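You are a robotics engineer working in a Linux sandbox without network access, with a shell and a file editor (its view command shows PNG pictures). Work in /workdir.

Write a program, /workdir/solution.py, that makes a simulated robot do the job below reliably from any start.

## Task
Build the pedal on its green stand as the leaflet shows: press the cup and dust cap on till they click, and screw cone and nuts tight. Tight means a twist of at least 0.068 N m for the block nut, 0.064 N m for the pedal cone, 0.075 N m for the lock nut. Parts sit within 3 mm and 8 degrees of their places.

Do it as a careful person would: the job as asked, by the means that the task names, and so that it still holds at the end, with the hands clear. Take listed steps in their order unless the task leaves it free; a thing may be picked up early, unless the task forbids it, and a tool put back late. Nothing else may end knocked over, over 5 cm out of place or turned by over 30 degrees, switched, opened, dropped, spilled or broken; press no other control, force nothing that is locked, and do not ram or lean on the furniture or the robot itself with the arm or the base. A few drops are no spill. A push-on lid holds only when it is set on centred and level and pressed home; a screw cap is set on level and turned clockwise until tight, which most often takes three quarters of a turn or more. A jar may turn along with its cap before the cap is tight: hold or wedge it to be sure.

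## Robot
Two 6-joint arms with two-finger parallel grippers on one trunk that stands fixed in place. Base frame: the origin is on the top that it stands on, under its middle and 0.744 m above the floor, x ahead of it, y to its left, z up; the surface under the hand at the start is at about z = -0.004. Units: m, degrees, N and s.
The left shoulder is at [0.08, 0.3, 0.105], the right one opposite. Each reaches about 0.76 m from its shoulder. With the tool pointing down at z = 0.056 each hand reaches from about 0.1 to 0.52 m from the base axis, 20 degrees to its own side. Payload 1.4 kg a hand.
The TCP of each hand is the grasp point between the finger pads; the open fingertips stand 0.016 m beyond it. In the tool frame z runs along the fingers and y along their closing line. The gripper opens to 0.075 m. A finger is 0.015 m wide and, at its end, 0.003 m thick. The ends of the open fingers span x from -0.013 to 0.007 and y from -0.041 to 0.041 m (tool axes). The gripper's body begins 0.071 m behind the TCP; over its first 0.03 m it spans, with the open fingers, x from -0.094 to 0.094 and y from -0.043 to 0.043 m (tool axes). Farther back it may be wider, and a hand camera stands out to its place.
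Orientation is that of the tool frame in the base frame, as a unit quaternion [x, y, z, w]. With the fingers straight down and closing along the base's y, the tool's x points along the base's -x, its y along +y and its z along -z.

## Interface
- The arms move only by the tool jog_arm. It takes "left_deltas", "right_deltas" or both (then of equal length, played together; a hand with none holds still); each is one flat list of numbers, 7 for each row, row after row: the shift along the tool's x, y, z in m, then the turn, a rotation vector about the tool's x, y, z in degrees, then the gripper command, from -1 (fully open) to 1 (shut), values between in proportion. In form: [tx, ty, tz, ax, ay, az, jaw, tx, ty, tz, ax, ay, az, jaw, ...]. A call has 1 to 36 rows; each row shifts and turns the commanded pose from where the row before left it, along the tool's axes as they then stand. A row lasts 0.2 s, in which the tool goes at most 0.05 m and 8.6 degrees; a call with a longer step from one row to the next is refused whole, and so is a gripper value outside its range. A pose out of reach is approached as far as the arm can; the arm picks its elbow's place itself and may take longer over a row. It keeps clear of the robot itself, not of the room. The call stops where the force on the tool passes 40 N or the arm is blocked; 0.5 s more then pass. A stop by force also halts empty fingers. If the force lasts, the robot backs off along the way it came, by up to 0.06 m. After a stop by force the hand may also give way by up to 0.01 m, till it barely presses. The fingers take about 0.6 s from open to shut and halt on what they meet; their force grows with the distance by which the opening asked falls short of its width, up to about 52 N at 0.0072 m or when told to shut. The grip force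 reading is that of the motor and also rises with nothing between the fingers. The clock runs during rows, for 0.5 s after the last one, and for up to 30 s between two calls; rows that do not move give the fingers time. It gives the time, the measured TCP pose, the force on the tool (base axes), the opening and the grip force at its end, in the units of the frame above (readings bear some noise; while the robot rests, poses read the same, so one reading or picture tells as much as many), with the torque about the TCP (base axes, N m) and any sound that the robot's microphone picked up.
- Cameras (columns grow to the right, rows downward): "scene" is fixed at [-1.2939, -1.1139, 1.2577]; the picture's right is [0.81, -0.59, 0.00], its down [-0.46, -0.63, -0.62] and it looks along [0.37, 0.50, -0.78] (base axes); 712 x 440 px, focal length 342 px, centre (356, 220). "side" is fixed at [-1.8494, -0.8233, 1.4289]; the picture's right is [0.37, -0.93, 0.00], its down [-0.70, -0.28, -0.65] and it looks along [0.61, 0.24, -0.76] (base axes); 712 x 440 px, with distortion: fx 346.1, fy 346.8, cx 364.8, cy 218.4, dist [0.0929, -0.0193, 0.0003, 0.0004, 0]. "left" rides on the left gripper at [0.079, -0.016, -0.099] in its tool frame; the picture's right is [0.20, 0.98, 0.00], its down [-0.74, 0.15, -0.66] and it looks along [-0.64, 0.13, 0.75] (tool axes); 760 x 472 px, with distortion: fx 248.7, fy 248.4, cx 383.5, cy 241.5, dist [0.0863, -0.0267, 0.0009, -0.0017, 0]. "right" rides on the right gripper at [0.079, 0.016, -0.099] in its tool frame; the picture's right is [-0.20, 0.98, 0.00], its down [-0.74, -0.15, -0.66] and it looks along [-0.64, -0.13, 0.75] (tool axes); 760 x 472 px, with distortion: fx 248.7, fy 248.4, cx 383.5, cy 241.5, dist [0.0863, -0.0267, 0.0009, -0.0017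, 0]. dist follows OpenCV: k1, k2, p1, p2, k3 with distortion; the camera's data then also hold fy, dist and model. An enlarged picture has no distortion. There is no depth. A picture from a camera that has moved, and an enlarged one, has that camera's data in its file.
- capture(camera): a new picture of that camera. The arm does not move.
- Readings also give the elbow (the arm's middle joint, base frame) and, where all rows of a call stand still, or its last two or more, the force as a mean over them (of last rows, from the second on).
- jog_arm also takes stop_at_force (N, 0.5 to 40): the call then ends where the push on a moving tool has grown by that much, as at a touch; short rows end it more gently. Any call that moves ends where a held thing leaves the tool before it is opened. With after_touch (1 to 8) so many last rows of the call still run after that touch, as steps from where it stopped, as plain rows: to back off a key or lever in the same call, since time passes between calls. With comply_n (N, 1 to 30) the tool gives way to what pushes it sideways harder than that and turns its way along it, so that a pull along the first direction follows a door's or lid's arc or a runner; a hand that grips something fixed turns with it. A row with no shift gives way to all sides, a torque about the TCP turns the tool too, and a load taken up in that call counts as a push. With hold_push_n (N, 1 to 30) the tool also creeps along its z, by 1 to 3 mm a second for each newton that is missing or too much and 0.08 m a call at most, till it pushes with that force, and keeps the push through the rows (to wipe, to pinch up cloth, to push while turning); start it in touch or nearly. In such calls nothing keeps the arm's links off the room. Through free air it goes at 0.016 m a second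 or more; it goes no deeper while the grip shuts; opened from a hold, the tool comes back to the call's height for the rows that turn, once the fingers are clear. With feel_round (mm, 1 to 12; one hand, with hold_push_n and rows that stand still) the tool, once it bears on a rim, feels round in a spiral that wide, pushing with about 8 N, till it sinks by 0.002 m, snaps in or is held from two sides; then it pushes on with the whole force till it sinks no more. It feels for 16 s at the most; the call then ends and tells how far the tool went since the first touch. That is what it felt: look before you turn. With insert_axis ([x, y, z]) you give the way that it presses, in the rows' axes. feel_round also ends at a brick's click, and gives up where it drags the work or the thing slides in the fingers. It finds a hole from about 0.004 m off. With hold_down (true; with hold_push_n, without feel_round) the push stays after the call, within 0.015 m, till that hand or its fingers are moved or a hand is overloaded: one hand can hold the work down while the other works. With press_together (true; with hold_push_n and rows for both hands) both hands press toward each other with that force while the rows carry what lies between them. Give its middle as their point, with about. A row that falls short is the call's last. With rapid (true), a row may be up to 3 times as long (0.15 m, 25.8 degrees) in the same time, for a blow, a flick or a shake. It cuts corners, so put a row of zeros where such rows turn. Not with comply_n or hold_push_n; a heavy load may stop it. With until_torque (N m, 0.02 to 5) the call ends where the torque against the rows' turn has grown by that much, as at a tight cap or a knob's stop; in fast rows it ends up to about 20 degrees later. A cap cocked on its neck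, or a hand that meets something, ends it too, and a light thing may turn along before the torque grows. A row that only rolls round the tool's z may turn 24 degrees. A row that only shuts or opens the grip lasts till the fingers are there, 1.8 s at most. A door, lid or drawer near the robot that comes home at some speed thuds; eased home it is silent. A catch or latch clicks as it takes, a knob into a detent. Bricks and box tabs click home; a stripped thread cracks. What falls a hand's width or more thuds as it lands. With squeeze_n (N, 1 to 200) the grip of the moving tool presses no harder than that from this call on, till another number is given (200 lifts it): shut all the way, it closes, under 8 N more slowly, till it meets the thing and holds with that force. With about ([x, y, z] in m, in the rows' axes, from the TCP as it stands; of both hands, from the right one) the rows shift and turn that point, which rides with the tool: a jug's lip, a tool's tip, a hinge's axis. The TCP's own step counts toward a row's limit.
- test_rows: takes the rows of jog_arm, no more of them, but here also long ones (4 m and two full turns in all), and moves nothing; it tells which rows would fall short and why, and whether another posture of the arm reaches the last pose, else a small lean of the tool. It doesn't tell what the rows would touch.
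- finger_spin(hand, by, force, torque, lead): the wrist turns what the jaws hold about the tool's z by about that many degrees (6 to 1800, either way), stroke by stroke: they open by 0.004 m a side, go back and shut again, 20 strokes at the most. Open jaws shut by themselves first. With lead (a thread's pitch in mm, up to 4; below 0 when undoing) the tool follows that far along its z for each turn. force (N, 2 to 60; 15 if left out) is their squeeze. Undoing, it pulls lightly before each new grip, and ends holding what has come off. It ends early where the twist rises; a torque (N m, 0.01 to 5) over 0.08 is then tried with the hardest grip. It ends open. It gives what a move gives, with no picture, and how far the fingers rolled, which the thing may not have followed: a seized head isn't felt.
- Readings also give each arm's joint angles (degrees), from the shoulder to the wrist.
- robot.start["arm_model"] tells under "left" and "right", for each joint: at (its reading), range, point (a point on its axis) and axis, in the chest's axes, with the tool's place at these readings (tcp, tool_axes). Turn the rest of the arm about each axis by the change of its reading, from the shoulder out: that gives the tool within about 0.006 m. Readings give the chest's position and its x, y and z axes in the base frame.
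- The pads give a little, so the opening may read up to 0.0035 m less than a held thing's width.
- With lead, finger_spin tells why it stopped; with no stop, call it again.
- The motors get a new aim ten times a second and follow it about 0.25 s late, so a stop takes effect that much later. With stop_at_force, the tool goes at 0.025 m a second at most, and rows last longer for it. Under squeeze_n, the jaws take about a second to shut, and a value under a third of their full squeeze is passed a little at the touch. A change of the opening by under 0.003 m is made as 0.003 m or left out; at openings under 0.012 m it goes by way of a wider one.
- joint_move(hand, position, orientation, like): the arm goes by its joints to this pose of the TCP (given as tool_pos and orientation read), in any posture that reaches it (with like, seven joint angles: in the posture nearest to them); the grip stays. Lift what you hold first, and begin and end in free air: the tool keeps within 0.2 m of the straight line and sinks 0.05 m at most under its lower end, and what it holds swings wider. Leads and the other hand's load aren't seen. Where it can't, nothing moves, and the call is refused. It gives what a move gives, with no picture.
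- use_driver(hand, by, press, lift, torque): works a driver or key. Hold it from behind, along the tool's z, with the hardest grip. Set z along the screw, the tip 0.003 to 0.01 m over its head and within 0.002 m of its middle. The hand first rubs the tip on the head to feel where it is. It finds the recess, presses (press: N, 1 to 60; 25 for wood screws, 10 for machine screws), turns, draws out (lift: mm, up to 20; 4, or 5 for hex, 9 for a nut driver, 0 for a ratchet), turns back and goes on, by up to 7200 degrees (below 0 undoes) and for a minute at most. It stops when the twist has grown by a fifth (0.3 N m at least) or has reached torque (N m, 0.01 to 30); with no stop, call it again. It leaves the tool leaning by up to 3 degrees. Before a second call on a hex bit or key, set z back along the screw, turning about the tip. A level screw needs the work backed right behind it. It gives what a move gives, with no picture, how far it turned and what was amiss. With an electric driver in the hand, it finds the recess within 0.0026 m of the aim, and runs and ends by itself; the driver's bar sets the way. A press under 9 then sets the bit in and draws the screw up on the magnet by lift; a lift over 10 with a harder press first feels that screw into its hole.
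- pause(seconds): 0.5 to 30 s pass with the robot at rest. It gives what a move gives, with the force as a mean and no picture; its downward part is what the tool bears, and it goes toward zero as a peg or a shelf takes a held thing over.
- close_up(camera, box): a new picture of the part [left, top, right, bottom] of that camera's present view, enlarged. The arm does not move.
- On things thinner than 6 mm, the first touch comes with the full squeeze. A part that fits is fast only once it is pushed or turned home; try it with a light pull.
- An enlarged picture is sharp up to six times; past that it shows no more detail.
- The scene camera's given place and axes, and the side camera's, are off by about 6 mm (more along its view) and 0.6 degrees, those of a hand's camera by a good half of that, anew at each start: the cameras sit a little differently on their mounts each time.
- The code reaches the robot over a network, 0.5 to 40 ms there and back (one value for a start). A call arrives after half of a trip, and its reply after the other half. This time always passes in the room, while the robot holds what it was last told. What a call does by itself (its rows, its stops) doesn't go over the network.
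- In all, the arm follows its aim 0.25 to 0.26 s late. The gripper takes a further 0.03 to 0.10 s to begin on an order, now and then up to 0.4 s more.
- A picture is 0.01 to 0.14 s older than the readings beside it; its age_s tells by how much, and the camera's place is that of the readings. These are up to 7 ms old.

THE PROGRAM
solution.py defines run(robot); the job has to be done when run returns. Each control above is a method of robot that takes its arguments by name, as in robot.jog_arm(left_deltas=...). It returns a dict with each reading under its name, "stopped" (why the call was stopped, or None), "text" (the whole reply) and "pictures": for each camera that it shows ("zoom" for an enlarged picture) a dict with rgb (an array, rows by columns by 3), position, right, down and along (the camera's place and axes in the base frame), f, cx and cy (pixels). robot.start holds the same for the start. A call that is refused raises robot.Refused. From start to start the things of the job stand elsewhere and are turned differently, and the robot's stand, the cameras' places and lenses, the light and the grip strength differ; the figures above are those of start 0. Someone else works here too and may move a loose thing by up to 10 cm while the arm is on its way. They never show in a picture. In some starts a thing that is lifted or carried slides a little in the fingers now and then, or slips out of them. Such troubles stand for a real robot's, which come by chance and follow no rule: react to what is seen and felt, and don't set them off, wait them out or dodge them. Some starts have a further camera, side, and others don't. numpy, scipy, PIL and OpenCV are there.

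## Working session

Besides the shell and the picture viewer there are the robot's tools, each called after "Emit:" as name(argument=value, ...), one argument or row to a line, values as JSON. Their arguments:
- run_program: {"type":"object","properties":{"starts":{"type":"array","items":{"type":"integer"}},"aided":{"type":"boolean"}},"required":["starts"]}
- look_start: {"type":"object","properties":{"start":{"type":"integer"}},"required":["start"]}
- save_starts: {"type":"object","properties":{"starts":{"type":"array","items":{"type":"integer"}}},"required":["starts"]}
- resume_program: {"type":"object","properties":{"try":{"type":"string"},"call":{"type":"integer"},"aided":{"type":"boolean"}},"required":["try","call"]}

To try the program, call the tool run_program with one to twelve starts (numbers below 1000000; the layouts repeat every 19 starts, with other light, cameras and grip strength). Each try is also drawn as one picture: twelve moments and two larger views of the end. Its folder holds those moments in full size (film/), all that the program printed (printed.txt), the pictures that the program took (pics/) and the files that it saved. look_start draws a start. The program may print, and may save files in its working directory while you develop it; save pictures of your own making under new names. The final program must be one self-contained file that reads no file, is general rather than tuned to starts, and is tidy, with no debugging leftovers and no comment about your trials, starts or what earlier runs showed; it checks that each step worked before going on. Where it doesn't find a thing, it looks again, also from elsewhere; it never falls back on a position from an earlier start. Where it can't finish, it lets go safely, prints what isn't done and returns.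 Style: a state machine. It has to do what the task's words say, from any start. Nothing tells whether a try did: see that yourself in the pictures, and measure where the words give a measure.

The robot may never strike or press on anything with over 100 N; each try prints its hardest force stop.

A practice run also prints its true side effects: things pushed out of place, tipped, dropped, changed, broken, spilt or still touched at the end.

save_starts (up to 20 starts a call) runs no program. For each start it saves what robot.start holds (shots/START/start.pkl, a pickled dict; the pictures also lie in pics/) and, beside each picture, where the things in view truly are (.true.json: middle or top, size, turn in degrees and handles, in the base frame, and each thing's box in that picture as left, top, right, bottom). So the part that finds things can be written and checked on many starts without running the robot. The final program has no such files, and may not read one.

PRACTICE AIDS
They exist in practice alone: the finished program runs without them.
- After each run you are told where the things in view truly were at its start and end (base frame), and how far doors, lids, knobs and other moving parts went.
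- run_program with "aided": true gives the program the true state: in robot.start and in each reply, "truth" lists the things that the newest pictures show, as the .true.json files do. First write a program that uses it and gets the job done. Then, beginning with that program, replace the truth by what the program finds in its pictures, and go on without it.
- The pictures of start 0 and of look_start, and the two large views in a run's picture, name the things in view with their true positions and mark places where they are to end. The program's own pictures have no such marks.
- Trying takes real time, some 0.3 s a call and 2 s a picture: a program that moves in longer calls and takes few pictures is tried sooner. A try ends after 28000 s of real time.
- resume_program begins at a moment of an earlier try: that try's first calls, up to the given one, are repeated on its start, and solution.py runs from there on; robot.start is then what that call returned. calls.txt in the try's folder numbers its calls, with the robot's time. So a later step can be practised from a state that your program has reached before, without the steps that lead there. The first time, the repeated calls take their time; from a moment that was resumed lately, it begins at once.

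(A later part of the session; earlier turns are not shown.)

```bash
cd /workdir && ls -la src dev runs && wc -l src/*.py
```

```text
dev:
total 10852
drwxr-xr-x 2 agent agent     4096 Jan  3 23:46 .
drwxr-xr-x 8 agent agent     4096 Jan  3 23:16 ..
-rw-r--r-- 1 agent agent      986 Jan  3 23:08 an1.py
-rw-r--r-- 1 agent agent   148733 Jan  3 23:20 an2.pkl
-rw-r--r-- 1 agent agent     1008 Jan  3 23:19 an2.py
-rw-r--r-- 1 agent agent     1249 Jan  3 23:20 an3.py
-rw-r--r-- 1 agent agent     2894 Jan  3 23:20 an4.py
-rw-r--r-- 1 agent agent      914 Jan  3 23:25 an5.py
-rw-r--r-- 1 agent agent     1903 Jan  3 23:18 b1.py
-rw-r--r-- 1 agent agent     1766 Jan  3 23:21 b2.py
-rw-r--r-- 1 agent agent     3315 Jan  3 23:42 b3.py
-rw-r--r-- 1 agent agent      690 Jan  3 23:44 build.py
-rw-r--r-- 1 agent agent     2509 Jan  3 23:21 bundle.py
-rw-r--r-- 1 agent agent     1407 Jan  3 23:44 common.py
-rw-r--r-- 1 agent agent     1429 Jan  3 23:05 exp1.py
-rw-r--r-- 1 agent agent     4144 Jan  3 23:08 exp2.py
-rw-r--r-- 1 agent agent     1251 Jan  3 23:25 exp3.py
-rw-r--r-- 1 agent agent      535 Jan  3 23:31 exp4.py
-rw-r--r-- 1 agent agent     1745 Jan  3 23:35 exp5.py
-rw-r--r-- 1 agent agent     1322 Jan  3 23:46 exp6.py
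-rw-r--r-- 1 agent agent     1555 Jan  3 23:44 fake.py
-rw-r--r-- 1 agent agent     1929 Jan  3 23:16 fitstand.py
-rw-r--r-- 1 agent agent     2175 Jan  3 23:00 kin.py
-rw-r--r-- 1 agent agent     1556 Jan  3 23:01 look1.py
-rw-r--r-- 1 agent agent      558 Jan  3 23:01 mont.py
-rw-r--r-- 1 agent agent      587 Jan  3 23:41 parts_data.py
-rw-r--r-- 1 agent agent      684 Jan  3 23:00 reach.py
-rw-r--r-- 1 agent agent     3559 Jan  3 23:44 rec.py
-rw-r--r-- 1 agent agent      758 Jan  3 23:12 show.py
-rw-r--r-- 1 agent agent     9098 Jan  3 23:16 standfits.pkl
-rw-r--r-- 1 agent agent 10810515 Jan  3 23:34 t1.pkl
-rw-r--r-- 1 agent agent     1206 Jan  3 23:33 t1.py
-rw-r--r-- 1 agent agent      618 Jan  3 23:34 t2.py
-rw-r--r-- 1 agent agent      406 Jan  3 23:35 t3.py
-rw-r--r-- 1 agent agent      589 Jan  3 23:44 t4.py

runs:
total 92
drwxr-xr-x 23 agent agent 4096 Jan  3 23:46 .
drwxr-xr-x  8 agent agent 4096 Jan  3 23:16 ..
drwxr-xr-x  4 agent agent 4096 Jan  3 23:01 002_start6
drwxr-xr-x  4 agent agent 4096 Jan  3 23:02 003_start6
drwxr-xr-x  4 agent agent 4096 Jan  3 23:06 004_start6
drwxr-xr-x  4 agent agent 4096 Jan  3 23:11 005_start4
drwxr-xr-x  4 agent agent 4096 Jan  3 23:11 005_start6
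drwxr-xr-x  4 agent agent 4096 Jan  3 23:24 006_start14
drwxr-xr-x  4 agent agent 4096 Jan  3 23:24 006_start2
drwxr-xr-x  4 agent agent 4096 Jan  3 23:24 006_start22
drwxr-xr-x  4 agent agent 4096 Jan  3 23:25 006_start7
drwxr-xr-x  4 agent agent 4096 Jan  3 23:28 007_start2
drwxr-xr-x  4 agent agent 4096 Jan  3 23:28 007_start7
drwxr-xr-x  4 agent agent 4096 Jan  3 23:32 008_start0
drwxr-xr-x  4 agent agent 4096 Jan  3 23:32 008_start15
drwxr-xr-x  4 agent agent 4096 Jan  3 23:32 008_start4
drwxr-xr-x  4 agent agent 4096 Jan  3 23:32 008_start8
drwxr-xr-x  4 agent agent 4096 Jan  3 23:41 009_start11
drwxr-xr-x  4 agent agent 4096 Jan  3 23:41 009_start15
drwxr-xr-x  4 agent agent 4096 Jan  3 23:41 009_start6
drwxr-xr-x  4 agent agent 4096 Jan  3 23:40 009_start8
drwxr-xr-x  4 agent agent 4096 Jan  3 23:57 010_start18
drwxr-xr-x  4 agent agent 4096 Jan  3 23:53 010_start4

src:
total 100
drwxr-xr-x 2 agent agent 4096 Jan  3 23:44 .
drwxr-xr-x 8 agent agent 4096 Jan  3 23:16 ..
-rw-r--r-- 1 agent agent 2893 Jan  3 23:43 a_geom.py
-rw-r--r-- 1 agent agent 8831 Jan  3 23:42 b_shape.py
-rw-r--r-- 1 agent agent 7419 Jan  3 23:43 c_kit.py
-rw-r--r-- 1 agent agent 9302 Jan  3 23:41 d_view.py
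-rw-r--r-- 1 agent agent 5241 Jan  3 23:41 e_kin.py
-rw-r--r-- 1 agent agent 9667 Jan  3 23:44 f_arm.py
-rw-r--r-- 1 agent agent 5552 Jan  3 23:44 g_find.py
-rw-r--r-- 1 agent agent 9210 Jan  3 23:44 h_cell.py
-rw-r--r-- 1 agent agent 7465 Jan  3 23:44 i_plan.py
-rw-r--r-- 1 agent agent 7822 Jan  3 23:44 j_skill.py
  113 src/a_geom.py
  195 src/b_shape.py
  174 src/c_kit.py
  174 src/d_view.py
  100 src/e_kin.py
  193 src/f_arm.py
   90 src/g_find.py
  166 src/h_cell.py
  161 src/i_plan.py
  134 src/j_skill.py
 1500 total
```

```bash
cd /workdir && cat src/a_geom.py src/b_shape.py src/c_kit.py
```

```text
import copy
import itertools
from collections.abc import Sequence
from dataclasses import dataclass
from functools import cached_property

import cv2
import numpy as np
from scipy.linalg import block_diag
from scipy.spatial import ConvexHull
from scipy.spatial.transform import Rotation

MM = 1e-3
DEG = np.pi / 180
EX, EY, EZ = np.eye(3)


# ---------------------------------------------------------------- geometry

def unit(v):
    v = np.asarray(v, float)
    return v / np.maximum(np.linalg.norm(v, axis=-1, keepdims=True), 1e-12)


def norm(v):
    return float(np.linalg.norm(v))


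def wrap(angle, period=2 * np.pi):
    return (angle + period / 2) % period - period / 2


def heading(v):
    return float(np.arctan2(v[1], v[0]))


def level(azimuth):
    return np.array([np.cos(azimuth), np.sin(azimuth), 0.0])


def rotation(vector):
    return cv2.Rodrigues(np.asarray(vector, float))[0]


def rotation_vector(matrix):
    return Rotation.from_matrix(matrix).as_rotvec()


def skew(v):
    return np.array([[0, -v[2], v[1]], [v[2], 0, -v[0]], [-v[1], v[0], 0]], float)


def upright(axis):
    """The least turn that takes z onto axis."""
    hinge = np.cross(EZ, axis)
    return rotation((unit(hinge) if norm(hinge) > 1e-9 else EX) * np.arctan2(norm(hinge), axis[2]))


def pose(position=(0, 0, 0), axes=None):
    result = np.eye(4)
    result[:3, 3] = position
    if axes is not None:
        result[:3, :3] = axes
    return result


def inverse(frame):
    return pose(-frame[:3, :3].T @ frame[:3, 3], frame[:3, :3].T)


def apply(frame, points):
    return np.asarray(points, float) @ frame[:3, :3].T + frame[:3, 3]


def levelled(frame):
    return pose(frame[:3, 3], rotation(EZ * heading(frame[:3, 0])))


def shifted(frame, by):
    return pose(by) @ frame


def turned(frame, vector, about):
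    turn = rotation(vector)
    return pose(about - turn @ about, turn) @ frame


def nudged(frame, twist):
    """The frame after a shift and a turn about its own origin, both in the outer axes."""
    return pose(frame[:3, 3] + twist[:3], rotation(twist[3:]) @ frame[:3, :3])


def difference(frame, reference):
    """The twist that nudges reference onto frame."""
    return np.r_[frame[:3, 3] - reference[:3, 3], rotation_vector(frame[:3, :3] @ reference[:3, :3].T)]


def lever(arm):
    """Maps the twist of a body at one point to its twist at the point that lies arm from there."""
    result = np.eye(6)
    result[:3, 3:] = -skew(arm)
    return result


def spread(shift, turn):
    return np.diag(np.r_[np.broadcast_to(shift, 3), np.broadcast_to(turn, 3)] ** 2.0)


def hand_axes(azimuth, tilt):
    """Fingers that lean by tilt from straight down toward azimuth and close along a level line."""
    return rotation(EZ * azimuth) @ rotation(-EY * tilt) @ np.diag([-1.0, 1.0, -1.0])
def trace(*a):  # DEV
    with open("log.txt", "a") as f: print(*a, file=f)  # DEV
from a_geom import *


# ---------------------------------------------------------------- shapes

class Shape:
    """A solid made of convex pieces, with the edges by which it is known in a picture. Sizes in mm."""

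    def __init__(self, step):
        self.step = step
        self.points = np.zeros((0, 3))
        self.tangents = np.zeros((0, 3))
        self.cones = []
        self.balls = []
        self.pieces = []
        self.hulls = []
        self.corners = np.zeros((0, 3))

    def _edge(self, points, tangents):
        self.points = np.vstack([self.points, points * MM])
        self.tangents = np.vstack([self.tangents, np.broadcast_to(unit(tangents), points.shape)])
        return self

    def _fractions(self, length, least=1):
        count = max(least, round(length / self.step))
        return (np.arange(count) + 0.5) / count

    def line(self, start, end):
        start, end = np.array(start, float), np.array(end, float)
        return self._edge(start + self._fractions(norm(end - start))[:, None] * (end - start), end - start)

    def ring(self, radius, z, x=0.0, start=0.0, sweep=2 * np.pi):
        angle = start + sweep * self._fractions(sweep * radius, round(2 * sweep))
        c, s = np.cos(angle), np.sin(angle)
        return self._edge(np.c_[x + radius * c, radius * s, z + 0 * c], np.c_[-s, c, 0 * c])

    def solid(self, corners):
        corners = np.array(corners, float) * MM
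        self.pieces.append(ConvexHull(corners))
        self.hulls.append(np.unique(self.pieces[-1].equations.round(7), axis=0))
        self.corners = np.vstack([self.corners, corners])
        return self

    def lathe(self, profile, x=0.0, smooth=()):
        """A round body from (radius, z) pairs, bottom up; at the pairs numbered in smooth no edge shows."""
        angle = np.arange(16) * np.pi / 8
        for i, (radius, z) in enumerate(profile):
            if i not in smooth:
                self.ring(radius, z, x)
        for (r0, z0), (r1, z1) in zip(profile, profile[1:]):
            if z1 > z0:
                self.cones.append((x, r0, z0, r1, z1))
                self.solid([(x + r * np.cos(a), r * np.sin(a), z) for r, z in ((r0, z0), (r1, z1)) for a in angle])
        return self

    def ball(self, centre, radius):
        self.balls.append((centre, radius))
        return self.solid(centre + radius * unit([n for n in itertools.product((-1, 0, 1), repeat=3) if any(n)]))

    def prism(self, polygon, low, high, upright_edges=True):
        for a, b in zip(polygon, np.roll(polygon, 1, axis=0)):
            self.line((*a, low), (*b, low)).line((*a, high), (*b, high))
            if upright_edges:
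                self.line((*a, low), (*a, high))
        return self.solid([(*p, z) for p in polygon for z in (low, high)])

    def edges(self, eye):
        """Points and tangents of the fixed edges and of the round sides' outline as seen from eye."""
        points, tangents = [self.points], [self.tangents]
        for x, r0, z0, r1, z1 in self.cones:
            to_eye = eye / MM - (x, 0, z0)
            cosine = (r0 + (r1 - r0) * to_eye[2] / (z1 - z0)) / max(norm(to_eye[:2]), 1e-6)
            if abs(cosine) < 1:
                along = self._fractions(np.hypot(r1 - r0, z1 - z0))[:, None]
                for sign in (-1, 1):
                    out = level(heading(to_eye) + sign * np.arccos(cosine))
                    start, end = r0 * out + (x, 0, z0), r1 * out + (x, 0, z1)
                    points.append((start + along * (end - start)) * MM)
                    tangents.append(np.tile(unit(end - start), (len(along), 1)))
        for centre, radius in self.balls:
            axes = upright(eye / MM - centre)
            out = np.array([level(angle) for angle in np.arange(8) * np.pi / 4]) @ axes.T
            points.append((centre + radius * out) * MM)
            tangents.append(np.cross(axes[:, 2], out))
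        return np.vstack(points), np.vstack(tangents)

    @cached_property
    def box(self):
        return self.corners.min(axis=0), self.corners.max(axis=0)

    @cached_property
    def middle(self):
        return sum(self.box) / 2

    @cached_property
    def radius(self):
        return float(np.linalg.norm(self.corners - self.middle, axis=1).max())

    @cached_property
    def bevelled(self):
        """The pieces' planes, with further ones that touch their sharp corners."""
        normals = unit([n for n in itertools.product((-1, 0, 1), repeat=3) if 0 < np.count_nonzero(n) < 3])
        return [np.vstack([planes, np.c_[normals, -(normals @ piece.points.T).max(axis=1)]])
                for planes, piece in zip(self.hulls, self.pieces)]

    @cached_property
    def wires(self):
        """Points along all edges of the convex pieces."""
        spacing, points = np.clip(self.radius / 16, 3 * MM, 15 * MM), [self.corners]
        for hull in self.pieces:
            for face, corners in enumerate(hull.simplices):
                for k, neighbour in enumerate(hull.neighbors[face]):
                    if neighbour > face and hull.equations[face, :3] @ hull.equations[neighbour, :3] < 0.999:
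                        start, end = hull.points[np.delete(corners, k)]
                        points.append(np.linspace(start, end, int(norm(end - start) / spacing) + 2)[1:-1])
        points = np.vstack(points)
        return points[np.unique(np.round(2 * points / spacing), axis=0, return_index=True)[1]]

    def hides(self, points, eye, margin):
        """Which of the points this solid, grown by margin, hides from eye."""
        result = np.zeros(len(points), bool)
        sight = eye - points
        nearest = np.clip(((self.middle - points) * sight).sum(axis=1) / (sight ** 2).sum(axis=1), 0, 1)
        passing = np.linalg.norm(points + nearest[:, None] * sight - self.middle, axis=1) < self.radius + margin
        points = points[passing]
        for hull in self.hulls if len(points) else ():
            near = points @ hull[:, :3].T + hull[:, 3] - margin
            rise = hull[:, :3] @ eye + hull[:, 3] - margin - near
            rise[np.abs(rise) < 1e-12] = 1e-12
            crossing = -near / rise
            enter = np.where(rise < 0, crossing, 0.0).max(axis=1, initial=0.0)
            leave = np.where(rise > 0, crossing, 1.0).min(axis=1, initial=1.0)
            result[passing] |= enter < leave
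        return result

    def box_gap(self, points):
        return np.linalg.norm(points - np.clip(points, *self.box), axis=-1)

    def gap(self, points, enough):
        """About the least distance between the points and this solid, or enough if it is more than that."""
        points = points[self.box_gap(points) <= max(enough, 0)]
        for planes in self.bevelled if len(points) else ():
            enough = (points @ planes[:, :3].T + planes[:, 3]).max(axis=1).min(initial=enough)
        return enough


def rectangle(half_x, half_y, x=0.0):
    return np.array([(x + half_x, half_y), (x - half_x, half_y), (x - half_x, -half_y), (x + half_x, -half_y)])


def hexagon(flats):
    return np.array([level(a)[:2] for a in (np.arange(6) + 0.5) * np.pi / 3]) * flats / np.sqrt(3)


def stadium(half_span, radius):
    arc = np.array([level(a)[:2] for a in np.linspace(-np.pi / 2, np.pi / 2, 13)]) * radius + (half_span, 0)
    return np.vstack([arc, -arc])


def hidden(points, eye, bodies, margin):
    """Which of the points the bodies, a list of (shape, pose), hide from eye."""
    result = np.zeros(len(points), bool)
    for shape, frame in bodies:
        back = inverse(frame)
        result |= shape.hides(apply(back, points), apply(back, eye), margin)
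    return result


def visible_edges(bodies, eye, blockers=()):
    """Edge points and tangents of the bodies that neither they nor the blockers hide."""
    points, tangents = [], []
    for shape, frame in bodies:
        p, t = shape.edges(apply(inverse(frame), eye))
        points.append(apply(frame, p))
        tangents.append(t @ frame[:3, :3].T)
    points, tangents = np.vstack(points), np.vstack(tangents)
    for group, margin in ((bodies, -0.08 * MM), (blockers, 0.4 * MM)):
        shown = ~hidden(points, eye, group, margin)
        points, tangents = points[shown], tangents[shown]
    return points, tangents


def clearance(bodies, others, enough):
    """The least distance between two lists of bodies, or enough if it is more than that."""
    for shape, frame in bodies:
        for other, other_frame in others:
            between = inverse(other_frame) @ frame
            if other.box_gap(apply(between, shape.middle)) - shape.radius < enough:
                enough = other.gap(apply(between, shape.wires), enough)
                enough = shape.gap(apply(inverse(between), other.wires), enough)
    return enough


def placed(bodies, frame):
    return [(shape, frame @ own) for shape, own in bodies]
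from b_shape import *


# ---------------------------------------------------------------- the robot's and the kit's bodies

def finger_shape(side):
    """One finger in the hand's axes, with its pad in the plane y = 0."""
    shape = Shape(1).line((-4.3, 0, 16), (-37.9, 0.27 * side, -21))
    shape.line((6.5, 3.15 * side, 15), (7.2, 7.6 * side, -11.3)).line((7.2, 7.6 * side, -11.3), (7.4, 11.5 * side, -21))
    shape.step = 0.3
    shape.line((6.5, 0, 16), (-4.3, 0, 16)).line((6.5, 0, 16), (6.5, 2.5 * side, 16))
    sections = [(16, -4.3, 6.5, 3.0), (-11.3, -29.1, 7.2, 7.6), (-21, -37.9, 7.4, 11.5), (-56, -72, 8, 28), (-71, -88, 8, 8)]
    for pair in zip(sections, sections[1:]):
        shape.solid([(x, y * side, z) for z, far, near, thick in pair for x in (far, near) for y in (0, thick)])
    return shape


def box_shape(x, y, z):
    return Shape(10).solid(list(itertools.product(x, y, z)))


def add_plate(shape, low, high):
    """The outline that both plates of the pedal have."""
    neck = np.arcsin(9.45 / 14)
    for z, side in itertools.product((low, high), (-1, 1)):
        shape.ring(9, z, 26 * side, -side * np.pi / 2, np.pi)
        shape.ring(14, z, 0, neck + (side < 0) * np.pi, np.pi - 2 * neck)
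        for y in (-1, 1):
            shape.line((14 * side * np.cos(neck), 9.45 * y, z), (26 * side, 9 * y, z))
    shape.solid([(*p, z) for p in stadium(26, 9) for z in (low, high)])
    return shape.lathe([(14, low), (14, high)], smooth=(0, 1))


def stand_shape():
    shape = Shape(2).prism(rectangle(54.7, 39.7), 2.5, 18.6).lathe([(16, 18.6), (16, 34.1)])
    for side in (-1, 1):
        shape.prism(rectangle(4.9, 11.7, 29 * side), 18.6, 52.6)
    shape.step = 1.2
    for side in (-1, 1):
        shape.lathe([(2.5, 55.5), (2.5, 137.6), (2.5, 146.75), (1.45, 148)], 26 * side, smooth=(2,))
    shape.lathe([(4.5, 65), (4.5, 138), (3.9, 139), (3.9, 163.5), (2.9, 165)], smooth=(0, 2, 3))
    return add_plate(shape, 53, 55.5)


def leaflet_shape():
    (front, low), (back, high) = LEAFLET_SHEET
    shape = Shape(10).solid([(x, y, z) for x in (-210, 210) for y, z in ((front, low), (97, 0), (97, high), (back, high))])
    for x, y, z in ((-210, front, low), (210, back, high)):
        shape.line((x, front, low), (x, back, high)).line((-210, y, z), (210, y, z))
    return shape


FINGERS = {side: finger_shape(side) for side in (-1, 1)}
PALM = box_shape((-94, 8), (-45, 45), (-100, -71)).lathe([(38, -195), (38, -100)], -44)
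CAMERA_CASE = box_shape((-22, 22), (-22, 50), (-26, -1))
LINK_RADII = (45, 42, 38)
POLE = Shape(10).lathe([(50, -10), (50, 30)]).lathe([(25, 30), (25, 700)])
STAND = stand_shape()
BOARD_HALF = np.array([280, 110]) * MM
TABLE_LEVEL = -12 * MM
BOARD = Shape(8).prism(rectangle(*BOARD_HALF / MM), TABLE_LEVEL / MM, 0)
HERE = np.eye(4)
LEAFLET_SHEET = np.array([(-95, 4), (76, 263)])
LEAFLET = leaflet_shape()
TABLE = box_shape((-700, 700), (-500, 400), (-60, -12))
WALL = box_shape((-700, 900), (390, 600), (0, 800))
CLUTTER = box_shape((-700, 700), (-500, 400), (-60, 85))


def block_shape():
    corners = [(rotation(EZ * k * np.pi / 2) @ (11.5, y, 0))[:2] for k in range(4) for y in (-9.05, 9.05)]
    return Shape(1.5).prism(corners, 0, 80).ring(2.86, 0).ring(2.86, 80)


def plate_shape():
    shape = add_plate(Shape(1), 0.15, 2.35)
    for (radius, x), z in itertools.product([(2.9, -26), (6.85, 0), (2.9, 26)], (0.15, 2.35)):
        shape.ring(radius, z, x)
    return shape


def nut_shape(flats, height, bore):
    return Shape(0.5).prism(hexagon(flats), 0, height).ring(bore, 0).ring(bore, height)


def cage_shape():
    shape = Shape(0.6).lathe([(8.83, 1.65), (8.83, 2.35)]).ring(4.5, 1.65).ring(4.5, 2.35)
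    for k in range(11):
        shape.ball(6.8 * level(k * 2 * np.pi / 11) + 2 * EZ, 1.83)
    return shape


@dataclass(frozen=True, eq=False)
class Kind:
    """A kind of part. Its frame lies in the middle of its underside as it is built in. Sizes in mm, angles in degrees."""
    name: str
    shape: Shape
    folds: int  # how many turns about its axis look alike; 0 if all do
    reversible: bool
    grip_turns: Sequence  # the turns about its axis at which fingers can close on it
    bands: Sequence  # (width, lowest, highest) of the stretches that the fingers may cover, the best one first

    @property
    def height(self):
        return self.shape.box[1][2]


ALL_ROUND, SIX_FLATS = range(0, 360, 15), range(30, 360, 60)
BARREL = Kind("barrel", Shape(1).lathe([(8.73, 0), (8.73, 80)]).ring(6.63, 0).ring(6.63, 80),
              0, True, ALL_ROUND, [(17.5, 55, 25)])
BLOCK = Kind("tread block", block_shape(), 4, True, range(0, 360, 90), [(23, 55, 25), (23, 68, 12)])
PLATE = Kind("end plate", plate_shape(), 2, True, (0, 15, -15, 30, -30, 180, 195, 165, 210, 150),
             [(28, -3, 5.5), (28, 0.3, 2.2)])
NUT = Kind("block nut", nut_shape(10, 6.9, 2.76), 6, True, SIX_FLATS, [(10, -1, 8), (10, 1, 6)])
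CUP = Kind("cup", Shape(0.8).lathe([(6.4, 0), (6.4, 6), (13, 6), (13, 8), (11.1, 8), (11.1, 14)]).ring(9.77, 14).ring(4.9, 0),
           0, False, ALL_ROUND, [(22.2, 9, None), (12.8, None, 5)])
CAGE = Kind("ball cage", cage_shape(), 11, True, ALL_ROUND, [(17.6, -2, 6), (17.6, 0.4, 3.6)])
CONE = Kind("cone", Shape(0.6).prism(hexagon(14), 2.6, 9.4).lathe([(5.5, 0), (8.55, 2.6)]).ring(4.23, 9.4).ring(4.23, 0),
            6, False, SIX_FLATS, [(14, 3.6, None), (17, None, 5)])
WASHER = Kind("washer", Shape(0.5).lathe([(8, 0.2), (8, 1.35)]).ring(4.22, 0.2).ring(4.22, 1.35),
              0, True, ALL_ROUND, [(16, -3, 4.5), (16, 0.1, 1.5)])
LOCK_NUT = Kind("lock nut", nut_shape(12, 6.5, 4.18), 6, True, SIX_FLATS, [(12, 0.5, 6), (12, 1.5, 5)])
CAP = Kind("dust cap", Shape(0.8).lathe([(13, 0), (13, 22), (10.65, 26)], smooth=(1,)).ring(11.9, 0),
           0, False, ALL_ROUND, [(26, 8, 14)])


@dataclass(frozen=True, eq=False)
class Step:
    """One step of the leaflet. Lengths in mm."""
    kind: Kind
    x: float  # which of the two rods and the spindle takes the part
    seat: float  # the height at which it ends
    peg: tuple = None  # where the board keeps the part
    fixing: str = "lay"
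    torque: float = 0.0

    @property
    def tip(self):
        return (148 if self.x else 165) * MM

    def frame(self, height=None, yaw=0.0):
        return pose((self.x * MM, 0, self.seat * MM if height is None else height), rotation(EZ * yaw))


STEPS = [Step(BARREL, 0, 55.5, (-115, 50, 0)),
         Step(BLOCK, -26, 55.5, (-235, 50, 0)),
         Step(BLOCK, 26, 55.5, (-175, 50, 0)),
         Step(PLATE, 0, 135.5, (-150, -45, 9)),
         Step(NUT, -26, 138, (-240, -70, 6), "screw", 0.068),
         Step(NUT, 26, 138, (-240, -20, 6), "screw", 0.068),
         Step(CUP, 0, 132, (110, 50, 4), "press"),
         Step(CAGE, 0, 140, (170, 50, 8)),
         Step(CONE, 0, 142, (230, 50, 5), "screw", 0.064),
         Step(WASHER, 0, 151.4, (110, -40, 9)),
         Step(LOCK_NUT, 0, 153, (170, -40, 6), "screw", 0.075),
         Step(CAP, 0, 140, (230, -40, 0), "press")]


@dataclass(eq=False)
class Part:
    """A part, with its pose on the board or, while an arm holds it, in that hand."""
    kind: Kind
    frame: np.ndarray = None
    doubt: np.ndarray = None
    holder: object = None
    step: Step = None

    @property
    def shape(self):
        return self.kind.shape

    @property
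    def place(self):
        return self.holder.hand @ self.frame if self.holder else self.frame
```

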